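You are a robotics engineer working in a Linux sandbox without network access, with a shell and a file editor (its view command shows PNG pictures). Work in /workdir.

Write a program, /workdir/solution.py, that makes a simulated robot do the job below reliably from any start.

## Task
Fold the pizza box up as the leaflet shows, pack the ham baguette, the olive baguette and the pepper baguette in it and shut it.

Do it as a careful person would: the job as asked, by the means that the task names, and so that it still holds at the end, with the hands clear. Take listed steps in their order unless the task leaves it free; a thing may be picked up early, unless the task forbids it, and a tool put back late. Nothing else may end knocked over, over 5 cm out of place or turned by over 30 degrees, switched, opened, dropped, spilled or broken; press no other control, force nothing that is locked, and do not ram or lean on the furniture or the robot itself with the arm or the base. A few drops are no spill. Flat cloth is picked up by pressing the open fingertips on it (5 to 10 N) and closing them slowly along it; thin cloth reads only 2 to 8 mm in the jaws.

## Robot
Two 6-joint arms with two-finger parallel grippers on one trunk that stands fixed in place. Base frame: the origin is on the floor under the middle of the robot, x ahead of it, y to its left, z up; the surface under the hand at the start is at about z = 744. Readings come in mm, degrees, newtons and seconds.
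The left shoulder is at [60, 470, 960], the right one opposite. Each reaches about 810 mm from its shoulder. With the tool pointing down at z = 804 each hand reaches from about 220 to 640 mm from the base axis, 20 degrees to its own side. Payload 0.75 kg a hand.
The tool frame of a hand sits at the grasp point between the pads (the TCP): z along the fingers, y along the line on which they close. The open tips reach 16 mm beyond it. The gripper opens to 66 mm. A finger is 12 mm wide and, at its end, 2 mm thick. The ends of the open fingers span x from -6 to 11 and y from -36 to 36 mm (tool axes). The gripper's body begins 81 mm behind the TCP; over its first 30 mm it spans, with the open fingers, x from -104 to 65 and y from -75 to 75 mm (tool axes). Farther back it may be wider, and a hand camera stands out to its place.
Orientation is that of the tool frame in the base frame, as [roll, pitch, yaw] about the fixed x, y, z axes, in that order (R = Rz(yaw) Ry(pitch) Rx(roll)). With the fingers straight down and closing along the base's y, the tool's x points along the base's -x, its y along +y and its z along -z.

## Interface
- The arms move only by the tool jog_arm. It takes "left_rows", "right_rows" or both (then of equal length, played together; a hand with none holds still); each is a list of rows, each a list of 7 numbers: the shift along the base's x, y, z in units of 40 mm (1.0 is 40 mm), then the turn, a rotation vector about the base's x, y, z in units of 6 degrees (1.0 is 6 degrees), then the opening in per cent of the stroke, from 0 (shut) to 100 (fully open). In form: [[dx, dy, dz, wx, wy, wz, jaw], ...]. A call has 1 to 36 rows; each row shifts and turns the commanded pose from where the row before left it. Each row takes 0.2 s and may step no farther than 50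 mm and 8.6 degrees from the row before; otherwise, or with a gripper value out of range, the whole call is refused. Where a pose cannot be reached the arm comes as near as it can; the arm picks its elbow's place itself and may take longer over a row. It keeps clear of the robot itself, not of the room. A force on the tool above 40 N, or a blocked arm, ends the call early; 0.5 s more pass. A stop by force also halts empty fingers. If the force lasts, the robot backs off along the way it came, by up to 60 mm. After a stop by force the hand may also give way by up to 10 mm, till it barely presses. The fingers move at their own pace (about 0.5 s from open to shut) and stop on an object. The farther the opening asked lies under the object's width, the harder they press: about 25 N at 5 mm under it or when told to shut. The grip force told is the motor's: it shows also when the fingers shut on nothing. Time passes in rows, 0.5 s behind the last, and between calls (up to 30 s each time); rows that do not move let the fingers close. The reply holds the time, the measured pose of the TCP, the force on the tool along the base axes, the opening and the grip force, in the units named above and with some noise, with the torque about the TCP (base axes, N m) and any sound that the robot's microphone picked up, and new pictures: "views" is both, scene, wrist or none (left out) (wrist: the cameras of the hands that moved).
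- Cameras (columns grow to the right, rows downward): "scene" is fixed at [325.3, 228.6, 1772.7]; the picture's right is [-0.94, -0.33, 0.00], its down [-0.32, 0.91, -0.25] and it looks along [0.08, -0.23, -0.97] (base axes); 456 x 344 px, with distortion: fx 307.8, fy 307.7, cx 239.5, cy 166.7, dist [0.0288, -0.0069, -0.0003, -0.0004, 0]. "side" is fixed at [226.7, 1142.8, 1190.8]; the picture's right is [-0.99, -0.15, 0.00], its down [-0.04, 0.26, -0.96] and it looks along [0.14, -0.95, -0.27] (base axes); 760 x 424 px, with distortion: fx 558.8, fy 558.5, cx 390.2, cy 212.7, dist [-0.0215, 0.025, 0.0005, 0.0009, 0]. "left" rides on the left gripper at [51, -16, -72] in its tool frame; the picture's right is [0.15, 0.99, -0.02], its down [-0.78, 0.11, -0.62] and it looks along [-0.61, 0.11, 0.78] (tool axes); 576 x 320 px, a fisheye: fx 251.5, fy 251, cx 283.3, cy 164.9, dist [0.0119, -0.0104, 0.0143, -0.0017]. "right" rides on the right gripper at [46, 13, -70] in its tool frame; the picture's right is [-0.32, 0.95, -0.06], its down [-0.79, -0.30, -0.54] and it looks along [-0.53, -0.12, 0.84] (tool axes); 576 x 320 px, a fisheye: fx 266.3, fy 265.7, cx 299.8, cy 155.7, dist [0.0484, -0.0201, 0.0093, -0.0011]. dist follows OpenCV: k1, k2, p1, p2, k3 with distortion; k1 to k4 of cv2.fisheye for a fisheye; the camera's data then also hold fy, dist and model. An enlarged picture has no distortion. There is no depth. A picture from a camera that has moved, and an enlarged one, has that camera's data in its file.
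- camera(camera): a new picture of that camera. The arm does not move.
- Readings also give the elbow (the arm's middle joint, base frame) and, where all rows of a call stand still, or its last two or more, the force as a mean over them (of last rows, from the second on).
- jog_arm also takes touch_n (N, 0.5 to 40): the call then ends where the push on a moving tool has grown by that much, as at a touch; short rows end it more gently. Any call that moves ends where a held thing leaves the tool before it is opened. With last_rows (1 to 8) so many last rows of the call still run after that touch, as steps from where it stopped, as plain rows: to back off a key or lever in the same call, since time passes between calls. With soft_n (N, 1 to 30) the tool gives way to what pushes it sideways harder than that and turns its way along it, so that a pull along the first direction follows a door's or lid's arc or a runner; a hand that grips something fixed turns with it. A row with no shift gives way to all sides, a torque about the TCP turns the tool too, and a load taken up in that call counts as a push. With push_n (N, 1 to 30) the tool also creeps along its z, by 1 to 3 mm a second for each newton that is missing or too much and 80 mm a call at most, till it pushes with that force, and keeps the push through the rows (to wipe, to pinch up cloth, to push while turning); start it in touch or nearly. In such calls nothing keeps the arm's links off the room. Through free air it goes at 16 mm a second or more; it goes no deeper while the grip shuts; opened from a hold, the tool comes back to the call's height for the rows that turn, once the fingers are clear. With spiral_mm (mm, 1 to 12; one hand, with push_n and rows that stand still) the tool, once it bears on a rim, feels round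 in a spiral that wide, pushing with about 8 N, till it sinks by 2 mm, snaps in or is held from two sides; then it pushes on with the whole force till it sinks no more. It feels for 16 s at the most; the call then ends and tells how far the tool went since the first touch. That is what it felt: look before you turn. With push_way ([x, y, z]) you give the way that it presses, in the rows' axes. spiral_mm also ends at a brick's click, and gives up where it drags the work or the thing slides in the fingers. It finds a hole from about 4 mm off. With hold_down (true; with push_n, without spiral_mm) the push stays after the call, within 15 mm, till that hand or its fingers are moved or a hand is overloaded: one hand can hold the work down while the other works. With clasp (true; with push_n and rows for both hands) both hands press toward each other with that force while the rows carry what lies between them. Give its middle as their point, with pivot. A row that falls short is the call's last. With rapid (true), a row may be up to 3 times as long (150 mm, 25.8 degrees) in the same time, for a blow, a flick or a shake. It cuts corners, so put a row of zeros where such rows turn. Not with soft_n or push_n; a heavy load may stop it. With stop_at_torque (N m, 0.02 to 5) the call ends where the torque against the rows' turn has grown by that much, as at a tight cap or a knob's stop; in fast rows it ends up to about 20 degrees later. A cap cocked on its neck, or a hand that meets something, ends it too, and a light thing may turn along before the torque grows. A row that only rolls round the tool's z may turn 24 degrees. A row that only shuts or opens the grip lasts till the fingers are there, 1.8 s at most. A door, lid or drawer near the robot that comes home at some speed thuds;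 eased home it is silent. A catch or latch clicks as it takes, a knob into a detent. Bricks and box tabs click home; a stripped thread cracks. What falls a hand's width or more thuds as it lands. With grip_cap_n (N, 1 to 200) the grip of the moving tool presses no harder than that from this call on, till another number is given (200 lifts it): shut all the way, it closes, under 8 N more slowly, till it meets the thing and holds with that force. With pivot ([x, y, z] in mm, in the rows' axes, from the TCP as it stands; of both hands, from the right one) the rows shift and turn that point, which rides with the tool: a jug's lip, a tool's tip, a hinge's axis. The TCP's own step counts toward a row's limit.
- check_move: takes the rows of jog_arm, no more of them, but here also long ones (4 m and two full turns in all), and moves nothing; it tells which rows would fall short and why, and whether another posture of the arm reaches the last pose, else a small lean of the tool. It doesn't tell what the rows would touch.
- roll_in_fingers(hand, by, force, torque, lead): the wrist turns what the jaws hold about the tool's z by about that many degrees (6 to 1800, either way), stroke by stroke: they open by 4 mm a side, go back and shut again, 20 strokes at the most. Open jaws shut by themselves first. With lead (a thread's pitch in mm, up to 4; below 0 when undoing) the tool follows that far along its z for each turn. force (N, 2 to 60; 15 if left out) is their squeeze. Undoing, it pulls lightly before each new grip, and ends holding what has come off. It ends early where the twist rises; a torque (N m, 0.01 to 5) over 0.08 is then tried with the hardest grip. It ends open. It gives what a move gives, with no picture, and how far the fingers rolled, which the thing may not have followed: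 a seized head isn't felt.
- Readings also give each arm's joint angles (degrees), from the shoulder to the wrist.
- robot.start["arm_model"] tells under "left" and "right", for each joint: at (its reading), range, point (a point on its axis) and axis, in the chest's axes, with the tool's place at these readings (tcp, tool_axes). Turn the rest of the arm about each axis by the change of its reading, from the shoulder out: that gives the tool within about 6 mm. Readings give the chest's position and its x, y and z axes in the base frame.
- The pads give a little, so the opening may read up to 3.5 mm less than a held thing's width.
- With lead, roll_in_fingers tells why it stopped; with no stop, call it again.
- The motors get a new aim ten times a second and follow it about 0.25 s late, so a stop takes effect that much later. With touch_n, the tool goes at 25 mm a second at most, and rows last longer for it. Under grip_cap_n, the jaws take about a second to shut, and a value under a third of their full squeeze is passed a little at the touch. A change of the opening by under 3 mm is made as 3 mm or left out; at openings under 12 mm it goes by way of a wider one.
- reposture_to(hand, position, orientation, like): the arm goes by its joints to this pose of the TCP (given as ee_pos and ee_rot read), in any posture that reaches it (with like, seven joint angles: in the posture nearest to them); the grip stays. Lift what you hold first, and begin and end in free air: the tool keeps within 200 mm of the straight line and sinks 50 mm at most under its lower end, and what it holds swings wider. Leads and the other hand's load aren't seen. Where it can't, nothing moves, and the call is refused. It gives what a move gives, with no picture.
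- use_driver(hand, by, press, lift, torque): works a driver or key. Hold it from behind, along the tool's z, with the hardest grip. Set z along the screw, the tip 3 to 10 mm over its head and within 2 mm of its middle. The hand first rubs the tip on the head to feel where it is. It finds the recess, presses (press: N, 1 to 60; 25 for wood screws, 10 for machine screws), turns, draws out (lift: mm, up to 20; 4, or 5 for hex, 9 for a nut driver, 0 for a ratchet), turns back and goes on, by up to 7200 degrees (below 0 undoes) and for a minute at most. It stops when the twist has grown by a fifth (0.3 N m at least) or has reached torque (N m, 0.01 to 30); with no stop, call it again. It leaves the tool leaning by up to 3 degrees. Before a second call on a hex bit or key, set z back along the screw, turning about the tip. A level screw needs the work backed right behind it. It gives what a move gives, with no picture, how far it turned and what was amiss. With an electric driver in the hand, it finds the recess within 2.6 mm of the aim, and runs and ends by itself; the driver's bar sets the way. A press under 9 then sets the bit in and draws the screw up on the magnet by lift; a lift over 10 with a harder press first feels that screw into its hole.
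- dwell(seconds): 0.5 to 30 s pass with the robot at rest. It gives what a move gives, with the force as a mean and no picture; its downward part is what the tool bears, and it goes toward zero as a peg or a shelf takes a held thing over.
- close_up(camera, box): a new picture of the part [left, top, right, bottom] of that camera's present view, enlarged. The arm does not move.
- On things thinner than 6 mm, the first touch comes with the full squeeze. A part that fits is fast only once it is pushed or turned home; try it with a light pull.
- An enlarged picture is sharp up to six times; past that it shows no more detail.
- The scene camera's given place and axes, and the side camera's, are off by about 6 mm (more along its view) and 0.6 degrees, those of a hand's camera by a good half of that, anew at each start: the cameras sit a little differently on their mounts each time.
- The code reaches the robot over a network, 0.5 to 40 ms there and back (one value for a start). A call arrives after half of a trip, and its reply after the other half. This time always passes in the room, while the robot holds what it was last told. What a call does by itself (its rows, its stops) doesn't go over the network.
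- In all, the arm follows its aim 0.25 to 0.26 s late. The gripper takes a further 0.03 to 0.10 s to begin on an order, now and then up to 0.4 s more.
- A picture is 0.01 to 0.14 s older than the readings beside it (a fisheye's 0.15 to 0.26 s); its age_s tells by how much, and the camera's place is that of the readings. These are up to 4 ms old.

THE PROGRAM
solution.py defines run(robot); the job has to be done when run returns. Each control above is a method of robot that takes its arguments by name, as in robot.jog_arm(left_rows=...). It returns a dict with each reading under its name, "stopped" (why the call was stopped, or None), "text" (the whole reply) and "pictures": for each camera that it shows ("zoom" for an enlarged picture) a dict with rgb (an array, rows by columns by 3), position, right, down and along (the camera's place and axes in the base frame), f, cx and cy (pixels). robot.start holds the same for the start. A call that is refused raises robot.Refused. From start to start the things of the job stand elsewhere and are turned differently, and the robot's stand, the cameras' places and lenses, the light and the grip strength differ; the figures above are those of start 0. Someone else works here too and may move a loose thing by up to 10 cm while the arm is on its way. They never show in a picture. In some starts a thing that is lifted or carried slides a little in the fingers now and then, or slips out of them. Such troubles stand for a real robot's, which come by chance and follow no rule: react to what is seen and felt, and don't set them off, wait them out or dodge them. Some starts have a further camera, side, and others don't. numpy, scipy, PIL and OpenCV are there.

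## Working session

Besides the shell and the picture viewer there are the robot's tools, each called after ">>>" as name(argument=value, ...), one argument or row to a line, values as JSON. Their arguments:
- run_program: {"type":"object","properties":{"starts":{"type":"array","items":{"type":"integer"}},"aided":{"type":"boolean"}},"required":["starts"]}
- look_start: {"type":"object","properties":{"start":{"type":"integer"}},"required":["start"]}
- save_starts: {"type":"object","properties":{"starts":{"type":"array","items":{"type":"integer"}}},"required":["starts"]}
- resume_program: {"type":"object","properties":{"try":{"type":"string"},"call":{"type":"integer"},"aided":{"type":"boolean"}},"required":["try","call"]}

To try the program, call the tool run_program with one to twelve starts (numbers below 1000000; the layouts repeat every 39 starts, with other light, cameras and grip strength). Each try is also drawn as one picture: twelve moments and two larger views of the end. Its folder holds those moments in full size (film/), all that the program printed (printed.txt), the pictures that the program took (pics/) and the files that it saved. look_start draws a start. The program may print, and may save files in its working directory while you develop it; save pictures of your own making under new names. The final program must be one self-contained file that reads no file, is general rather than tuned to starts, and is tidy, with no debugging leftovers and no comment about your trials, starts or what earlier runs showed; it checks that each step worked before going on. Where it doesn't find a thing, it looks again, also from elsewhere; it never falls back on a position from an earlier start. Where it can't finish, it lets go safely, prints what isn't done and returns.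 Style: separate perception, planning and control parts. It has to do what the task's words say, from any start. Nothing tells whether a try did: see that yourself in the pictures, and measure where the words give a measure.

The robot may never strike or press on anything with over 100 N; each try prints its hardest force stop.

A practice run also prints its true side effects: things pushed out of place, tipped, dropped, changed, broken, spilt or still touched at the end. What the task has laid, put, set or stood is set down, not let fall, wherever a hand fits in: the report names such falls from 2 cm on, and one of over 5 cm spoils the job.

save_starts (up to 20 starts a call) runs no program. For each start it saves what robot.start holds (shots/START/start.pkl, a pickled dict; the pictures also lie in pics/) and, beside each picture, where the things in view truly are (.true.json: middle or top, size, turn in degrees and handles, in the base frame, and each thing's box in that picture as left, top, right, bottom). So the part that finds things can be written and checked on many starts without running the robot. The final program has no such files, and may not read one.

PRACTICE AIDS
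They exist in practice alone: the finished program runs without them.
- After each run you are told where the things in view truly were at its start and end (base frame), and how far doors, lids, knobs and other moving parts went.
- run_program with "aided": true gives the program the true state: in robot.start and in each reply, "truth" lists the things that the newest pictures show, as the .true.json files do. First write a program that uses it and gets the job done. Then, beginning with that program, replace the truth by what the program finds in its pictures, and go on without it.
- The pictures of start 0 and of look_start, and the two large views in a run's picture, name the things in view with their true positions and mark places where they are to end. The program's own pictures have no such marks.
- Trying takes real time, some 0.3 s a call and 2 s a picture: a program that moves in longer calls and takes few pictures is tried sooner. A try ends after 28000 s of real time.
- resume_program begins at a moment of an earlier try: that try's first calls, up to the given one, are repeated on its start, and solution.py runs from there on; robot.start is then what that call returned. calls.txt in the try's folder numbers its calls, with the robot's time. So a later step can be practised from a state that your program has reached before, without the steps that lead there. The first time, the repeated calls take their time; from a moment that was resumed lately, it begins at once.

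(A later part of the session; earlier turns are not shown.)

```bash
cd /workdir && ls && wc -l src/*.py && cat src/g_job.py
```

```text
__pycache__
dev
dry
dryall
last
mk
mont.py
old
part
pics
py
runs
shots
show
solution.py
src
start0
sum
   189 src/a_kin.py
   132 src/b_box.py
   569 src/c_see.py
   368 src/d_stroke.py
   299 src/e_plan.py
   232 src/f_ctl.py
   362 src/g_job.py
  2151 total


# ======================================================================================
# The job
# ======================================================================================

HOLD = 22.0
GENTLE_GRIP = 4.0
TRIES = 8
SLOTS = {"ham": 52.0, "olive": -4.0, "pepper": -60.0}
LOCKED = {"far": 90, "near": 90, "far front ear": 90, "near front ear": 90, "front": 90, "rim": 80, "inner": 99}
SHUT = {"back": 89, "lid": 91, "flap": 87, "far wing": 90, "near wing": 90, "far back ear": 90, "near back ear": 90}


class Job:
    def __init__(self, robot):
        self.rig = Rig(robot)
        self.eyes = Eyes(self.rig)
        self.room, self.on_table, self.surveyed = None, [], False
        self.loaves, self.packed, self.covered = {}, set(), False
        self.whim = 0.0  # how far chance may sway the choice of a stroke
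        self.brush = 0.0  # by how many mm loose things may be brushed, where there is no other way

    @property
    def box(self):
        return self.eyes.tracker.box

    # ---- looking

    def survey(self):
        """Find the blank and the other things, and learn the cameras' colours and the arms' errors from the blank."""
        eyes = self.eyes
        first = [eyes.view(hand, self.rig.robot.start["pictures"][hand]) for hand in HANDS if not self.room]
        self.look_round()
        for view in (eyes.take("scene"), *first):
            if eyes.update([view]):
                eyes.learn_colours(view)
        for views in self.looks_at([self.box.at(0, y) for y in (-230, -80, 70)], 5):
            eyes.learn_colours(views[-1])
        self.on_table, self.loaves = [], {}
        self.look_round()
        self.surveyed = True

    def looks_at(self, targets, count):
        """Look at targets from so many places with each hand, giving the views from one place after another."""
        for hand, arm in self.rig.arms.items():
            for q in most_varied(viewpoints(arm.chain, self.room, self.box, targets, (90, 170)), arm.q, count):
                with suppress(NoWay, NotSeen):
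                    self.go({hand: q})
                    yield self.look([hand])

    def look(self, hands=HANDS):
        self.rig.call("dwell", seconds=0.5)
        views = [self.eyes.box_view(), *map(self.eyes.take, hands)]
        if not self.eyes.update(views):
            raise NotSeen("the box is not as it was")
        return views

    def look_round(self):
        """Swing the arms aside and find everything, wherever it may be."""
        eyes = self.eyes
        for outwards in (15, 35, -5):
            if self.room:
                self.go({hand: parked(hand, outwards) for hand in HANDS})
            else:
                self.rig.swing(outwards)
            if (eyes.tracker and eyes.update([eyes.box_view()])) or eyes.find_box():
                expected = {name: self.box.at(0, SLOTS[name]) if name in self.packed else loaf
                            for name, loaf in self.loaves.items()}
                found = eyes.find_room(expected, 0 if self.covered else len(SLOTS))
                if found:
                    return self.furnish(*found)
        raise Trouble("the box, the leaflet and the three baguettes are not all in sight")

    def furnish(self, leaflet, tray, loaves):
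        """Make the planner's room from the things found. The table reaches at least as far as things lay on it."""
        def block(pose, size, slanted=False):
            return upright_block(vec(*pose[:2], self.box.origin[2]), pose[3], size - self.brush * vec(2, 2, 0), slanted)

        outside = [loaf for loaf in loaves.values() if np.abs(self.box.local(loaf[:3])).max() > 96]
        self.on_table = self.on_table or [self.box.surface(), posed(rectangle(tray[1]), tray[0]),
                                          posed(rectangle(LEAFLET)[[0, 2]], leaflet)]
        self.loaves = loaves
        self.room = Room([*platform_blocks(self.box.origin[2]), block(leaflet, LEAFLET, slanted=True)],
                         [block(*tray), *(block(loaf, LOAF + 12 * UP) for loaf in outside)],
                         hull_block(np.concatenate(self.on_table)))

    def inspect(self):
        """Measure the creases that were worked on, looking from elsewhere till the first of them shows clearly."""
        eyes, seen = self.eyes, []
        if self.covered:
            seen += [views[-1] for views in self.looks_at([self.box.at(0, 80, 45)], 2)]
            self.go({})
        views = self.look()
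        if eyes.unsure:
            name, seen = next(iter(eyes.unsure)), seen + views
            middle = self.box.place(name, PANELS[name][3].mean(0))
            others = self.looks_at([middle], 3)
            while name not in eyes.find_folds(seen, eyes.unsure) and (more := next(others, None)):
                views = more
                seen += more
            eyes.unsure = {}
            eyes.update(views)

    def recover(self):
        """After any trouble: draw the hands back, and see how things stand."""
        self.rig.let_go(*(arm for arm in self.rig.arms.values() if arm.at_work))
        self.look_round()
        if self.eyes.unsure:
            self.inspect()

    # ---- getting ready for a stroke

    def go(self, goals):
        """Take hands to their goals; one that has none keeps out of the way."""
        self.rig.travel(self.room, self.box, {hand: goals.get(hand, parked(hand)) for hand in HANDS})

    def plan(self, choose):
        """The plan that `choose` makes with a planner; the box is first slid elsewhere if that helps much."""
        def best(fineness):
            places = fineness and places_within_sliding(self.box, self.room, fineness)
            return choose(Planner(self.rig.chains, self.room, self.box, places, self.whim))

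        for good_enough in (3.2, 5, 8, 12, np.inf):
            here = best(0)
            if here.cost <= good_enough:
                break
            self.look_round()
            elsewhere = best(1)
            if elsewhere.cost > 6:
                elsewhere = min(elsewhere, best(3))
            if not elsewhere.cost < min(here.cost - 0.5, 0.85 * here.cost):
                break
            self.slide(elsewhere.box)
        if not np.isfinite(here.cost):
            self.brush = min(self.brush + 5, 20)
            raise Trouble("the hands find no room")
        return here

    def slide(self, goal):
        """Slide the box over the table, by a wall or, while it is flat, under two fingertips."""
        def stages(box):
            return [Box(box.origin + t * (goal.origin - box.origin) * (1, 1, 0), box.yaw + t * (goal.yaw - box.yaw), box.folds)
                    for t in np.linspace(0, 1, 4)]

        hand, hold = Planner(self.rig.chains, self.room, self.box, dict.fromkeys(stages(self.box), 0.0), self.whim).for_sliding()
        self.go({hand: lifted(in_base_frame(hold.keys, self.box)[0], 45)})
        self.look([hand])
        arm, keys = self.rig.arms[hand], [in_base_frame(hold.keys, stage)[0] for stage in stages(self.box)]
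        if self.box.standing():
            self.rig.follow(arm, [keys[0], *(replace(key, gap=0.0, step=10) for key in keys)])
        else:
            self.rig.press(arm, keys[0], 16)
            pull = arm.push + 7 * unit(keys[-1].tip - keys[0].tip)
            self.rig.follow(arm, [lifted(key, arm.aim.tip[2] - key.tip[2], push=pull, step=6) for key in keys])
        self.rig.let_go(arm)
        self.eyes.tracker.assume(Tracker.PLACE, (*goal.origin[:2], goal.yaw), (10, 10, 4))
        self.look([hand])

    # ---- folding

    def fold(self, make_strokes, make_holds, panels):
        """Fold whichever of the panels is the easiest to get at, while the other hand holds the box."""
        plan = self.plan(lambda planner: min(planner.with_holder(make_strokes(self.box.at_origin(), panel), make_holds)
                                             for panel in panels))
        worker, holder = (self.rig.arms[hand] for hand in plan.hands)
        keys, (hold,) = (in_base_frame(stroke.keys, self.box) for stroke in plan.strokes)
        self.go({holder.name: lifted(hold, 45), worker.name: keys[0]})
        self.look()
        keys, (hold,) = (in_base_frame(stroke.keys, self.box) for stroke in plan.strokes)
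        if hold.mark == "grip":
            grip = replace(hold, gap=0.0)
            self.rig.follow(holder, [hold, grip, grip, grip, replace(grip, push=-12 * UP)])
        else:
            self.rig.press(holder, hold, HOLD)
        self.eyes.expect(plan.strokes[0])
        self.run_keys(worker, keys, holder)
        self.rig.let_go(holder)
        self.inspect()

    def run_keys(self, worker, keys, holder):
        """Go through keys, halting at marked ones: to take up where a touch was, to set a crease, to seat the tabs."""
        placed, done, shift, sink = [], 0, np.zeros(3), 0.0
        for key in keys:
            level = key.push * (1, 1, 0)
            placed.append(replace(key, tip=key.tip + shift - sink * np.linalg.norm(level) * UP))
            if key.mark or key is keys[-1]:
                self.rig.follow(worker, placed[done:], holder)
                for passed in placed[done:]:
                    self.eyes.tracker.assume_folds(passed.folds)
                done = len(placed)
                self.note(key, worker)
            if key.mark == "edge":
                sink = self.keep_down(worker, holder, *placed[-2:]) / np.linalg.norm(level)
                if unit(level) @ (worker.pose[0] - key.tip) > 11:
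                    raise Trouble("the finger has missed the edge")
            if key.mark in ("table", "edge"):
                way = UP if key.mark == "table" else unit(level)
                shift += way * np.clip(way @ (worker.pose[0] - placed[-1].tip), -8, 7)
            if key.mark in ("bend", "crease"):
                self.rig.reach(worker)
            if key.mark in ("crease", "set"):
                self.rig.call("dwell", seconds=5)
            if key.mark == "tabs":
                self.seat_tabs(worker, holder)

    def keep_down(self, worker, holder, beside, against):
        """If a fingertip rides up as it pushes on an edge, set it on again and aim lower; returns how much lower."""
        depth = 0.0
        for _ in range(3):
            rise = worker.pose[0][2] - against.tip[2]
            if rise > 1:
                depth += rise + 1
                self.rig.follow(worker, [lifted(beside, 5), beside, replace(against, tip=against.tip - depth * UP)], holder)
        return depth

    def seat_tabs(self, worker, holder):
        """Squeeze the double wall shut, then hold it lightly so that the tabs can drop into their slots."""
        grip = worker.aim
        for push in ((0, 0, 5), (0, 6, 5), (0, 12, 5), (0, 12, -8), (0, 18, 5)):
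            if worker.width > 10:
                self.rig.follow(worker, [replace(grip, push=self.box.rot @ push)] * 4, holder)
                self.note(grip, worker)
        for squeeze, tilt in ((10, 0), (9, 4), (7, 4), (7, 0), (6, 6)):
            if self.rig.clicks < 2:
                key = replace(grip, rot=turn(tilt * self.box.rot[:, 0]) @ grip.rot, push=-8 * UP)
                self.rig.follow(worker, [key] * 10, holder, grip_cap_n=squeeze)
                self.note(grip, worker)
        self.rig.follow(worker, [replace(grip, gap=16.0)], holder, grip_cap_n=200)
        if self.rig.clicks >= 2:
            self.eyes.tracker.locked, self.eyes.unsure = LOCKED, {}

    # ---- packing

    def lies_packed(self, name):
        x, y, _ = self.box.local(posed(loaf_outline(*LOAF[:2]), self.loaves[name])).T
        return np.abs(x).max() < 80 and y.max() < 88 and np.abs(y - SLOTS[name]).max() < LOAF[1] / 2 + 14

    def pack(self, name):
        """Lay a baguette in its place in the box; it is put back if the box has gone meanwhile."""
        plan = self.plan(lambda planner: planner.for_packing(self.loaves[name], SLOTS[name]))
        (hand,), (stroke,), loaf = plan.hands, plan.strokes, self.loaves[name]
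        arm, (hover, *keys, _, _) = self.rig.arms[hand], in_base_frame(stroke.keys, plan.box)
        self.go({hand: hover})
        self.rig.call("dwell", seconds=0.5)
        seen = self.eyes.find_loaf(hand, loaf)
        if seen is None:
            raise Trouble("it is not where it was")
        rot = rz(seen[3] - loaf[3])
        keys[:3] = [replace(key, tip=seen[:3] + rot @ (key.tip - loaf[:3]), rot=rot @ key.rot) for key in keys[:3]]
        way = [replace(key, gap=0.0) for key in keys[1:]]
        self.rig.follow(arm, keys[:2])
        for ease in (0, 3, 6):
            if arm.width > 54:
                self.rig.follow(arm, [lifted(way[0], ease, step=25)] * 3, grip_cap_n=GENTLE_GRIP)
        self.note(way[0], arm)
        if not 25 < arm.width < 56:
            raise Trouble("the jaws have missed it")
        self.rig.follow(arm, way[1:], carrying=True)
        try:
            self.look([hand])
        except Trouble:
            self.rig.follow(arm, way[::-1], carrying=True)
            raise
        above, down, away = in_base_frame(stroke.keys[-3:], self.box)
        self.rig.follow(arm, [replace(above, gap=0.0), lifted(down, -2, gap=0.0, step=6)], carrying=True)
        self.note(down, arm)
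        loose = replace(arm.aim, gap=arm.width + 10)
        self.rig.follow(arm, [loose, loose, loose, replace(away, gap=loose.gap)])
        self.packed.add(name)
        self.look_round()

    # ---- shutting

    def is_shut(self):
        return not self.eyes.unsure and self.box.folds["back"] + self.box.folds["lid"] > 173.5

    def shut(self):
        """The hands take turns: each goes on till it holds the box or the lid for the other."""
        def go_on(arm, keys):
            count = [*(key.mark for key in keys), "over"].index("over") + 1
            self.run_keys(arm, keys[:count], left if arm is right else right)
            del keys[:count]

        left, right = self.rig.arms.values()
        parts = stop_strokes(), swing_strokes(self.box.at_origin()), tuck_strokes(self.box.at_origin())
        plan = self.plan(lambda planner: planner.in_turn(parts, ("left", "right", "left")))
        self.go({hand: in_base_frame(stroke.keys, self.box)[0] for hand, stroke in zip(HANDS, plan.strokes)})
        self.look()
        stop, swing, tuck = (in_base_frame(stroke.keys, self.box) for stroke in plan.strokes)
        self.eyes.expect(*plan.strokes[1:])
        self.covered = True
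        for arm, keys in ((left, stop), (right, swing), (left, stop)):
            go_on(arm, keys)
        self.rig.travel(self.room, self.box, {"left": tuck.pop(0)})
        for arm, keys in ((left, tuck), (right, swing), (left, tuck), (right, swing)):
            go_on(arm, keys)
        self.eyes.tracker.assume_folds(SHUT)
        self.inspect()

    # ---- the steps

    def steps(self):
        """What is to be done, in order: each step's name, a test of whether it is done, and a try at it."""
        def folding(name, make_strokes, panels, enough):
            def left():
                return [panel for panel in panels if self.box.folds[panel] < enough]

            return name, lambda: not left(), lambda: self.fold(make_strokes, hold_strokes, left())

        def packing(name):
            return f"packing the {name} baguette", lambda: self.lies_packed(name), lambda: self.pack(name)

        return [("finding the things", lambda: self.surveyed, self.survey),
                folding("raising the sides", side_strokes, ("near", "far"), 66),
                folding("turning the front ears in", ear_strokes, ("near front ear", "far front ear"), 52),
                folding("raising the front wall", front_strokes, ("front",), 25),
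                ("locking the front wall", lambda: self.eyes.tracker.locked, lambda: self.fold(roll_strokes, side_holds, ["inner"])),
                folding("turning the back ears in", ear_strokes, ("near back ear", "far back ear"), 72),
                folding("raising the back wall", back_strokes, ("back",), 20),
                folding("turning the wings in", wing_strokes, ("near wing", "far wing"), 45),
                folding("creasing the wings", pinch_strokes, ("near wing", "far wing"), 84),
                folding("turning the flap in", flap_strokes, ("flap",), 36),
                *map(packing, SLOTS),
                ("shutting the box", self.is_shut, self.shut)]

    def achieve(self, name, done, attempt):
        """Try at a step till it is seen to be done; later tries differ from the first ones."""
        upset, self.brush = False, 0.0
        for count in range(TRIES + 1):
            try:
                if upset:
                    self.recover()
                self.whim, upset = 1.0 * (upset or count > 1), False
                if done():
                    return
                if count < TRIES:
                    attempt()
            except (Trouble, self.rig.robot.Refused) as trouble:
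                print(f"Trouble in {name}: {trouble}")
                upset = True
        raise Trouble("it does not come right")

    def give_up(self):
        """Let go and draw back, as far as that can be done."""
        with suppress(Trouble, self.rig.robot.Refused):
            self.rig.let_go(*(arm for arm in self.rig.arms.values() if arm.at_work))
            if self.room:
                self.go({})


def run(robot):
    job = Job(robot)
    steps = job.steps()
    try:
        while steps:
            job.achieve(*steps[0])
            del steps[0]
        print("The box is folded, packed and shut.")
    except (Trouble, robot.Refused) as trouble:
        print(f"Not done: {', '.join(name for name, _, _ in steps)} ({trouble}).")
        job.give_up()
```

```bash
cd /workdir && cat src/d_stroke.py
```

```text
# ======================================================================================
# Planning: strokes, each in many variants, in the frame of the box
# ======================================================================================

ROLL = 21.0
FRONT = ("front", "rim", "inner", "far front ear", "near front ear")
LID = ("back", "lid", "flap")


@dataclass
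class Key:
    """A pose of the hand, the folds expected there, the push to give, and mm a row on the way to it."""
    tip: np.ndarray
    rot: np.ndarray
    gap: float
    folds: dict = field(default_factory=dict)
    push: np.ndarray = field(default_factory=lambda: np.zeros(3))
    step: float = 8.0
    mark: str = ""


@dataclass
class Stroke:
    """Keys to go through, the panels that the fingers may touch, and the hardest push with its place."""
    keys: list
    touches: tuple
    cost: float = 0.0
    load: tuple = (np.zeros(3), np.zeros(3))

    def poses(self):
        return tuple(np.array([getattr(key, name) for key in self.keys]) for name in ("tip", "rot", "gap"))


def both_ways_round(strokes):
    return strokes + [replace(s, keys=[replace(key, rot=key.rot @ rz(180)) for key in s.keys]) for s in strokes]


def hold_strokes(box, heading):
    """Open fingertips on the base or the flat front strip, the hand leaning back from about `heading`."""
    rots = [rz(h) @ DOWN for h in range(0, 180, 45)]
    rots += [lean(heading + h, tilt) @ rz(heading + h) @ DOWN for h in (-45, -15, 15, 45) for tilt in (15, 28, 42)]
    strip = [96, 135] if box.folds["front"] < 5 and box.standing() else []
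    return both_ways_round([Stroke([Key(vec(x, y, CARD), rot, STROKE)], ("base",), max(y - 80, 0) / 40)
                            for x, y, rot in product((-50, -25, 0, 25, 50), (-66, -33, 0, 33, 66, *strip), rots)])


def wall_grips(box, height=30):
    """Jaws astride a standing wall, ready to shut on it and hold it upright."""
    strokes = []
    for wall, along, roll in product(box.standing(), (-60, -30, 0, 30, 60), (-45, -30, -15, 0, 15, 30, 45)):
        middle, axes = box.crease(wall)
        key = Key(middle + axes @ vec(-3.5 * (wall == "front"), along, height), axes @ lean(90, roll) @ rz(-90) @ DOWN,
                  36.0, mark="grip")
        strokes.append(Stroke([key], FRONT if wall == "front" else (wall, wall + " back ear"), abs(roll) / 90))
    return both_ways_round(strokes)


def side_holds(box, _):
    """A side wall held upright: its end keeps the front wall from falling inwards."""
    return wall_grips(box.folded({"front": 0}), 16)


class Hook:
    """The inner face of the outer finger at a panel's edge; places are taken from a crease on the table."""

    def __init__(self, box, panel, along, way):
        middle, self.axes = box.crease(panel)
        self.origin, self.panel, self.way = middle + along * self.axes[:, 1], panel, way

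    def key(self, out, up, slope, roll, skew=0.0, gap=STROKE, push=(0, 0), **more):
        rot = self.axes @ rz(self.way * skew) @ lean(180, slope) @ lean(90, self.way * roll) @ rz(90) @ DOWN
        tip = self.origin + self.axes @ vec(out, 0, up) + rot @ vec(-6 * self.way, gap / 2, 0)
        return Key(tip, rot, gap, push=self.axes @ vec(-push[0], 0, push[1]), **more)

    def catch(self, length, slope, push):
        """One corner of the tip presses on the edge and lifts it as the hand rolls; the other slips under."""
        table, press = -CARD / 2, (push, -2)
        return [self.key(length + 7, 40, slope, 0, 12),
                self.key(length + 7, 7, slope, 0, 12),
                self.key(length + 7, table, slope, 0, 12, push=(0, -5), step=3, mark="table"),
                self.key(length + 1.5, table, slope, 0, 12, push=(push, -3), step=2, mark="edge"),
                self.key(length + 1.0, table, slope, ROLL / 2, 12, push=press, step=2),
                self.key(length + 0.3, table, slope, ROLL, 12, push=press, step=2, mark="halt"),
                self.key(length - 1.8, table, slope, ROLL, 0, push=press, step=2, mark="halt")]

    def under_edge(self, length, angle, depth, slope, roll, **more):
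        """The edge, `length` from the crease and raised by `angle`, lies `depth` up the finger."""
        face = min(slope + 5, 90 - angle)
        out = length * cos(angle) + CARD / 2 * sin(angle) - depth * sin(face)
        up = length * sin(angle) - CARD / 2 * cos(angle) - depth * cos(face)
        return self.key(out, up, slope, roll, folds={self.panel: angle}, **more)

    def load(self, length, newtons):
        return self.origin + length * self.axes[:, 0], -newtons * self.axes[:, 0]


def lifted(key, height, shift=0.0, **more):
    return replace(key, tip=key.tip + height * UP + shift, **{"push": np.zeros(3), "step": 12.0, "mark": "", **more})


def side_strokes(box, side):
    """Catch a side wall and bend it well past upright, so that it springs back to standing; its ears splay."""
    strokes, rest = [], {side: 88, side + " front ear": -20, side + " back ear": -20}
    for along, way, slope in product((-75, -38, 0, 38, 75), (1, -1), (16, 12, 8)):
        hook = Hook(box, side, along, way)
        keys = hook.catch(48, slope, 18)
        for angle, depth, gap, push in ((12, 4, 66, (17, 4.5)), (22, 4, 66, (17, 4.5)), (36, 5, 66, (16, 1)),
                                        (52, 8, 66, (9, 0)), (75, 14, 50, (5, 0)), (100, 14, 26, (4, 0)),
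                                        (120, 14, 26, (4, -2)), (137, 13, 26, (4, -5)), (150, 12, 26, (2, -14))):
            keys.append(hook.under_edge(48, angle, depth, slope, ROLL, gap=gap, push=push, step=2 + angle / 35))
        keys[-1].mark = "crease"
        keys += [hook.under_edge(48, angle, 12, slope, ROLL, gap=26) for angle in (120, 88)]
        keys.append(lifted(keys[-1], 40, 8 * hook.axes[:, 0], folds=rest))
        strokes.append(Stroke(keys, (side,), (16 - slope) / 16, hook.load(48, 18)))
    return both_ways_round(strokes)


def astride(normal, way, roll=0.0):
    """Tool axes for jaws that close along a panel's `normal` and point in its plane, `roll` off `way`."""
    return np.c_[np.cross(normal, way), normal, way] @ ry(roll)


def poke(spot, normal, rot, gap, depth, **more):
    """The outer finger, over its last `depth`, lies against a panel's outer face; its tip is beside `spot`."""
    corners = np.minimum(finger_points(0, (0, depth)), vec(99, 0, 99)) @ rot.T
    return Key(spot + gap / 2 * rot[:, 1] - (CARD / 2 + (corners @ normal).max()) * normal, rot, gap, **more)


def ear_strokes(box, ear):
    """Turn an ear in with the jaws, so that its side stays upright, then sweep it well past square."""
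    side, crease, way, _ = PANELS[ear]
    box = box.folded({side: min(box.folds[side], 85)})
    down = -np.sign(crease[0]) * box.frame(side)[0][:, 0]
    strokes = []
    for roll, last in product((-30, -15, 0, 15, 30), (60, 80, 100)):
        def face(angle):
            state = box.folded({ear: angle})
            return state.place(ear, crease + 32 * way), state.frame(ear)[0][:, 2]

        keys = [Key(face(angle)[0], astride(face(angle)[1], down, roll), 0.0, {ear: angle})
                for angle in np.linspace(box.folds[ear], last, 6)]
        rot, first = keys[-1].rot, replace(keys[0], gap=48.0)
        keys += [poke(*face(angle), rot, 10 + 32 * sin(angle - last), 22, folds={ear: angle}, step=5)
                 for angle in np.linspace(last, 147 if "front" in ear else 152, 5)]
        keys[-1].mark = "crease"
        keys += [replace(keys[-3], gap=40.0), Key(face(85)[0], rot, 40.0, {ear: 85})]
        keys = [lifted(first, 45), first, *keys, lifted(keys[-1], 45)]
        strokes.append(Stroke(keys, (ear,), (roll / 45) ** 2, (face(90)[0], 2.5 * face(90)[1])))
    return both_ways_round(strokes)


def front_strokes(box, _):
    """Catch the far edge of the front wall's strip and raise it."""
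    strokes = []
    for along, way, slope in product((-15, 15), (1, -1), (20, 14, 8)):
        hook = Hook(box, "front", along, way)
        keys = hook.catch(100, slope, 13)
        for length, angle, depth, push in ((99.5, 10, 4, (10, 1.5)), (98, 25, 6, (8, 2)), (98, 45, 13, (4, 2)),
                                           (99, 68, 17, (2, 0)), (100, 92, 17, (2, 0)), (100, 72, 14, (0, 0)),
                                           (101, 50, 10, (0, 0)), (108, 45, 0, (0, 0))):
            keys.append(hook.under_edge(length, angle, depth, slope, ROLL, push=push, step=3 + angle / 15))
        keys.append(lifted(keys[-1], 30, folds={"front": 38, "rim": 6, "inner": 6}))
        strokes.append(Stroke(keys, FRONT, (20 - slope) / 20, hook.load(100, 13)))
    return both_ways_round(strokes)


def roll_strokes(box, _):
    """Roll rim and inner wall over the ears with one finger, the other behind the wall; squeeze the tabs home."""
    rest = vec(*(box.folds[name] for name in FRONT[:3]))
    upright = np.maximum(rest, (90, 20, 8))
    strokes = []
    for along, slope, roll in product((-15, 15), (36, 28, 20), (-24, -12, 0, 12, 24)):
        def on_inner(angles, lever, room, force, tilt=slope, **more):
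            folds = dict(zip(FRONT, angles))
            state = box.folded(folds)
            spot, normal = state.place("inner", PANELS["inner"][1] + vec(along, lever, 0)), state.frame("inner")[0][:, 2]
            rot = astride(vec(0, -cos(tilt), sin(tilt)), vec(0, -sin(tilt), -cos(tilt)), roll)
            corners = np.maximum(finger_points(0, (0, 18)), vec(-99, 0, -99)) @ rot.T
            tip = spot - (CARD / 2 + (corners @ normal).max()) * normal
            gap = min((PANELS["front"][1][1] + CARD / 2 + room - tip[1]) / cos(tilt), STROKE)
            if tilt:
                gap = np.clip((tip[2] - 16) / sin(tilt), 0, gap)
            return Key(tip - gap / 2 * rot[:, 1], rot, gap, folds, force * normal, 5, **more)

        first = on_inner(rest, 28, 200, 0)
        keys = [lifted(first, 45, vec(0, 27, 0)), lifted(first, -7, vec(0, 27, 0)), lifted(first, -4, step=5),
                on_inner((rest + upright) / 2, 26, 200, 2), on_inner(upright, 21, 200, 6, mark="bend"),
                on_inner((90, 38, 10), 18, 24, 8, mark="bend"), on_inner((90, 54, 10), 14, 14, 10, mark="bend"),
                on_inner((87, 72, 10), 11, 4, 12, mark="halt"), on_inner((85, 88, 6), 11, 3.5, 16, mark="crease")]
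        for front, inner, lever, part, force in ((87, 8, 27, 0.8, 7), (88, 30, 27, 0.6, 8), (89, 50, 27, 0.35, 5),
                                                 (90, 66, 28, 0, 3), (90, 66, 43, 0, 0)):
            keys.append(on_inner((front, 90, inner), lever, (90 - front) / 2, force, part * slope, mark="halt"))
        keys.append(replace(on_inner((90, 90, 90), 39, 0, 0, 0), gap=0.0, mark="tabs"))
        keys.append(replace(keys[-1], gap=30.0, mark=""))
        keys.append(lifted(keys[-1], 100))
        strokes.append(Stroke(keys, FRONT, (roll / 36) ** 2 + (slope < 25) / 2, (vec(along, 96, 0), vec(0, -8, 0))))
    return both_ways_round(strokes)


def on_panel(box, panel, spot, way, folds, roll=0.0, gap=0.0, **more):
    """Jaws astride a panel with their tips at `spot`, pointing in `way` (both in the flat cut's axes)."""
    rot, shift = box.folded(folds).frame(panel)
    return Key(rot @ spot + shift, astride(rot[:, 2], rot @ way, roll), gap, folds, **more)


def on_flap(box, along, back, lid, flap, pull=0.0, roll=0.0, **more):
    key = on_panel(box, "flap", PANELS["flap"][1] + vec(along, -12, 0), vec(0, 1, 0),
                   {"back": back, "lid": lid, "flap": flap}, roll, **more)
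    return replace(key, push=-pull * key.rot[:, 2])


def back_strokes(box, _):
    """Catch the lid's flap, grip it, and pull back wall and lid upright."""
    strokes = []
    for along, way, slope in product((-35, 0, 35), (1, -1), (20, 12)):
        hook = Hook(box, "back", along, way)
        keys = hook.catch(269, slope, 11)
        for length, angle, depth, tilt, roll, push in ((269, 3, 4, 34, ROLL, 6), (268, 10, 12, 50, 12, 2),
                                                       (267, 22, 27, 60, 0, 0)):
            keys.append(hook.under_edge(length, angle, depth, tilt, roll, push=(push, 0), step=3 + angle / 3, mark="halt"))
        keys.append(on_flap(box, along, 14, 12, 3, step=5, mark="grip"))
        keys += [on_flap(box, along, back, lid, 0, pull, step=20, mark="halt")
                 for back, lid, pull in ((36, 6, 6), (54, 3, 7), (72, 2, 8), (91, 6, 8))]
        keys[-1].mark = "set"
        keys += [on_flap(box, along, back, lid, 0, step=24) for back, lid in ((72, 5), (53, 1))]
        keys.append(replace(keys[-1], gap=STROKE, step=8))
        keys.append(lifted(keys[-1], 0, -50 * keys[-1].rot[:, 2]))
        strokes.append(Stroke(keys, LID, (20 - slope) / 20, hook.load(269, 11)))
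    return both_ways_round(strokes)


def wing_strokes(box, wing):
    """Grip a wing from the flap's end and turn it in."""
    _, crease, way, _ = PANELS[wing]
    strokes = []
    for start, most in product((0, 15), (134, 124)):
        keys = [on_panel(box, wing, crease + 27 * way + vec(0, -48, 0), vec(0, 1, 0), {wing: angle},
                         way[0] * np.interp(angle, (20, 110), (start, 26)))
                for angle in (*np.linspace(box.folds[wing], most, 7), 100, 0.58 * most)]
        keys[-3].mark = "set"
        first, last = replace(keys[0], gap=50.0), replace(keys[-1], gap=30.0)
        keys = [lifted(first, 0, -65 * first.rot[:, 2]), first, *keys, last, lifted(last, 0, -65 * last.rot[:, 2])]
        strokes.append(Stroke(keys, (wing, *LID), (134 - most) / 10 + (15 - start) / 30))
    return both_ways_round(strokes)


def pinch_strokes(box, wing):
    """One finger bears behind the lid and raises it a little; the other pushes a wing over and pinches it."""
    strokes = []
    for roll, part in product((-5, 10, 25, 40), (1, 0.7)):
        lead = max(finger_size(depth)[0] * cos(roll) - depth * sin(roll) for depth in (0, 18))

        def pinch(reach, height, room, skew, push=0.0, **more):
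            folds = {"back": box.folds["back"] + 11 * (room == 0), "lid": box.folds["lid"] + 4 * (room == 0),
                     wing: max(atan2(height, reach), box.folds[wing])}
            middle, axes = box.folded(folds).crease(wing)
            out, inside, crease = axes[:, 0], axes[:, 2], box.folded(folds).frame("lid")[0][:, 1]
            normal = cos(part * skew) * inside + sin(part * skew) * out
            across = cos(part * skew) * out - sin(part * skew) * inside
            gap = min((height + CARD / 2 + room) / cos(part * skew), STROKE)
            tip = middle - 51 * crease + reach * out + height * inside + lead * across - gap / 2 * normal
            return Key(tip, astride(normal, cos(roll) * crease - sin(roll) * across), gap, folds, -push * out, **more)

        first = pinch(26, 28, 16, 45)
        keys = [first, pinch(12, 29, 0, 45), pinch(-8, 27, 0, 30, 3), pinch(-24, 24, 0, 4, 5, mark="halt"),
                pinch(-30, 8, 0, 0, 2, step=4, mark="set"), pinch(-20, 26, 0, 8), pinch(0, 26, 8, 35), first]
        away = lifted(first, 0, -90 * first.rot[:, 2])
        strokes.append(Stroke([away, *keys, away], (wing, *LID), 1 - part + (roll < 0), (keys[3].tip, keys[3].push)))
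    return both_ways_round(strokes)


def flap_strokes(box, _):
    """Grip the flap and turn it in, but no farther than square: its spring is what holds the lid shut."""
    back, lid, flap = (box.folds[name] for name in ("back", "lid", "flap"))
    strokes = []
    for along, roll in product((-30, 0, 30), (-20, 0, 20)):
        keys = [on_flap(box, along, back, lid, angle, roll=roll, step=12) for angle in (*np.linspace(flap, 92, 7), 70, 50)]
        keys[-3].mark = "set"
        first, last = replace(keys[0], gap=50.0), replace(keys[-1], gap=40.0)
        keys = [lifted(first, 0, -55 * first.rot[:, 2]), first, *keys, last, lifted(last, 0, -55 * last.rot[:, 2])]
        strokes.append(Stroke(keys, LID[::-1], abs(roll) / 40))
    return both_ways_round(strokes)


def swing_strokes(box):
    """Swing the lid over with two fingertips till the wings are inside; later, back the box from behind."""
    back, lid = box.folds["back"], box.folds["lid"]
    strokes = []
    for along, first, last in product((-20, 0, 20), (14, 24), (40, 46, 52)):
        def on_lid(back, lid, lever, part, room=0.0, **more):
            folds, slope = {"back": back, "lid": lid}, first + part * (last - first)
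            rot, shift = box.folded(folds).frame("lid")
            tip = shift + rot @ (PANELS["lid"][1] + vec(along, -lever, -CARD / 2 - room - 6 * abs(cos(back + lid - slope))))
            return Key(tip, lean(90, 90 - slope) @ rz(90) @ DOWN, STROKE, folds, step=10, **more)

        under = on_lid(back, lid, 158, 0, 20)
        stop = Key(vec(along, -98.1 - 6 * sin(last), 36), on_lid(90, 70, 90, 1).rot, STROKE, {"back": 90, "lid": 72})
        keys = [lifted(under, 0, -50 * under.rot[:, 2]), under, on_lid(62, lid + 6, 152, 0.3, mark="halt"),
                on_lid(88, 14 + lid / 2, 142, 0.7, mark="halt"), on_lid(90, 32, 130, 1, mark="halt"), on_lid(90, 42, 100, 1, mark="halt"),
                on_lid(90, 53, 82, 1, mark="halt"), on_lid(90, 64, 74, 1, push=-2 * UP, mark="over"),
                on_lid(90, 68, 62, 1, 20), lifted(stop, 45, vec(0, -12, 0)), lifted(stop, 0, vec(0, -12, 0)),
                replace(stop, step=3, mark="over"), lifted(stop, 0, vec(0, -12, 0)), lifted(stop, 60, vec(0, -40, 0))]
        strokes.append(Stroke(keys, LID, abs(along) / 40 + (first > 20) / 2))
    forks = Stroke([key for s in tuck_strokes(box) for key in s.keys[:2]], ()).poses()
    return [replace(s, cost=s.cost + penalty(hands_apart(Stroke(s.keys[7:], ()).poses(), forks).min() - 8, 20))
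            for s in both_ways_round(strokes)]


def stop_strokes():
    """Fingertips before the front wall, so that the box cannot slide away; the hand leans clear of the flap."""
    strokes = []
    for along, (tilt, twist, gap) in product((-20, 0, 20), ((32, 90, STROKE), (45, 90, STROKE), (45, 0, 0), (55, 0, 0))):
        stop = Key(vec(along, 101 + 3 * sin(twist), 33), lean(-90, tilt) @ rz(twist) @ DOWN, gap, step=3, mark="over")
        aside = lifted(stop, 55, vec(0, 35, 0))
        strokes.append(Stroke([aside, lifted(stop, 2, vec(0, 10, 0)), stop, lifted(stop, 20, vec(0, 25, 0)), aside],
                              FRONT, abs(along) / 40 + cos(twist)))
    return both_ways_round(strokes)


def tuck_strokes(box):
    """Fork the lid's front corner, tuck the flap in and press the lid home."""
    rest = box.folds["flap"]
    strokes = []
    for along, roll, back in product((-25, 0, 25), (-20, 0, 20), (37, 28)):
        def fork(lid, flap, lever, push=(0, 0), **more):
            folds = {"back": 90, "lid": lid, "flap": flap}
            top, front = (box.folded(folds).place(panel, PANELS["flap"][1] + vec(along, y, -CARD / 2))
                          for panel, y in (("lid", back), ("flap", -lever)))
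            across = unit(front - top)
            way = rx(-90) @ across
            return Key((top + front) / 2 - 6 * abs(sin(roll)) * way, astride(across, way, roll),
                       np.linalg.norm(front - top), folds, -vec(0, *push), 3, **more)

        held, home = fork(68, rest, 28, mark="over"), fork(90, 8, 26, (0, 6), mark="set")
        keys = [lifted(held, 40), held, fork(69, (rest + 95) / 2, 28, (3, 0), mark="halt"), fork(71, 90, 27, (5, 0), mark="halt"),
                fork(75, 97, 25, (6, 0), mark="halt"), fork(81, 98, 20, (6, 2), mark="halt"), fork(82, 70, 23, mark="halt"), fork(83, 12, 26), home,
                lifted(home, 8, step=2, mark="halt"), lifted(home, 60)]
        strokes.append(Stroke(keys, (*LID, *FRONT), abs(along) / 40 + abs(roll) / 20))
    return both_ways_round(strokes)


def loaf_grips(centre, yaw, pitch, gap):
    """Jaws astride a baguette, leaning by `pitch` along it: the grip itself, and the way out of it."""
    strokes = []
    for roll, way in product((0, -8, 8, -16, 16), (0, 180)):
        key = Key(vec(*centre[:2], 7 + abs(roll) / 8), rz(yaw + way) @ rx(roll) @ ry(pitch) @ DOWN, gap, step=5)
        strokes.append(Stroke([key, lifted(key, 0, -55 * key.rot[:, 2])], ("base",), (roll / 18) ** 2 + (pitch / 36) ** 2))
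    return strokes


def carry_strokes(pick, put, righting):
    """Look at a baguette, take it, and carry it level just clear of the walls, turning either way.

    The hand rights itself by `righting` as it lays the baguette down, which then turns between the pads.
    """
    (grip, above), down = pick.keys, put.keys[0]
    first, last = lifted(grip, 61), lifted(down, 61, rot=down.rot @ ry(righting))
    look = lifted(grip, 0, grip.rot @ vec(50, 0, -80), gap=STROKE)
    swing = wrap(atan2(*last.rot[1::-1, 1]) - atan2(*first.rot[1::-1, 1]))
    strokes = []
    for angle in (swing, swing - np.copysign(360, swing)):
        rest = turn_of(rz(-angle) @ last.rot @ first.rot.T)
        way = [replace(last, tip=first.tip + t * (last.tip - first.tip), rot=rz(t * angle) @ turn(t * rest) @ first.rot,
                       step=22) for t in np.linspace(0, 1, 9)[1:]]
        strokes.append(Stroke([look, above, grip, first, *way, *put.keys], ("base",), pick.cost + put.cost + abs(angle) / 200))
    return strokes
```

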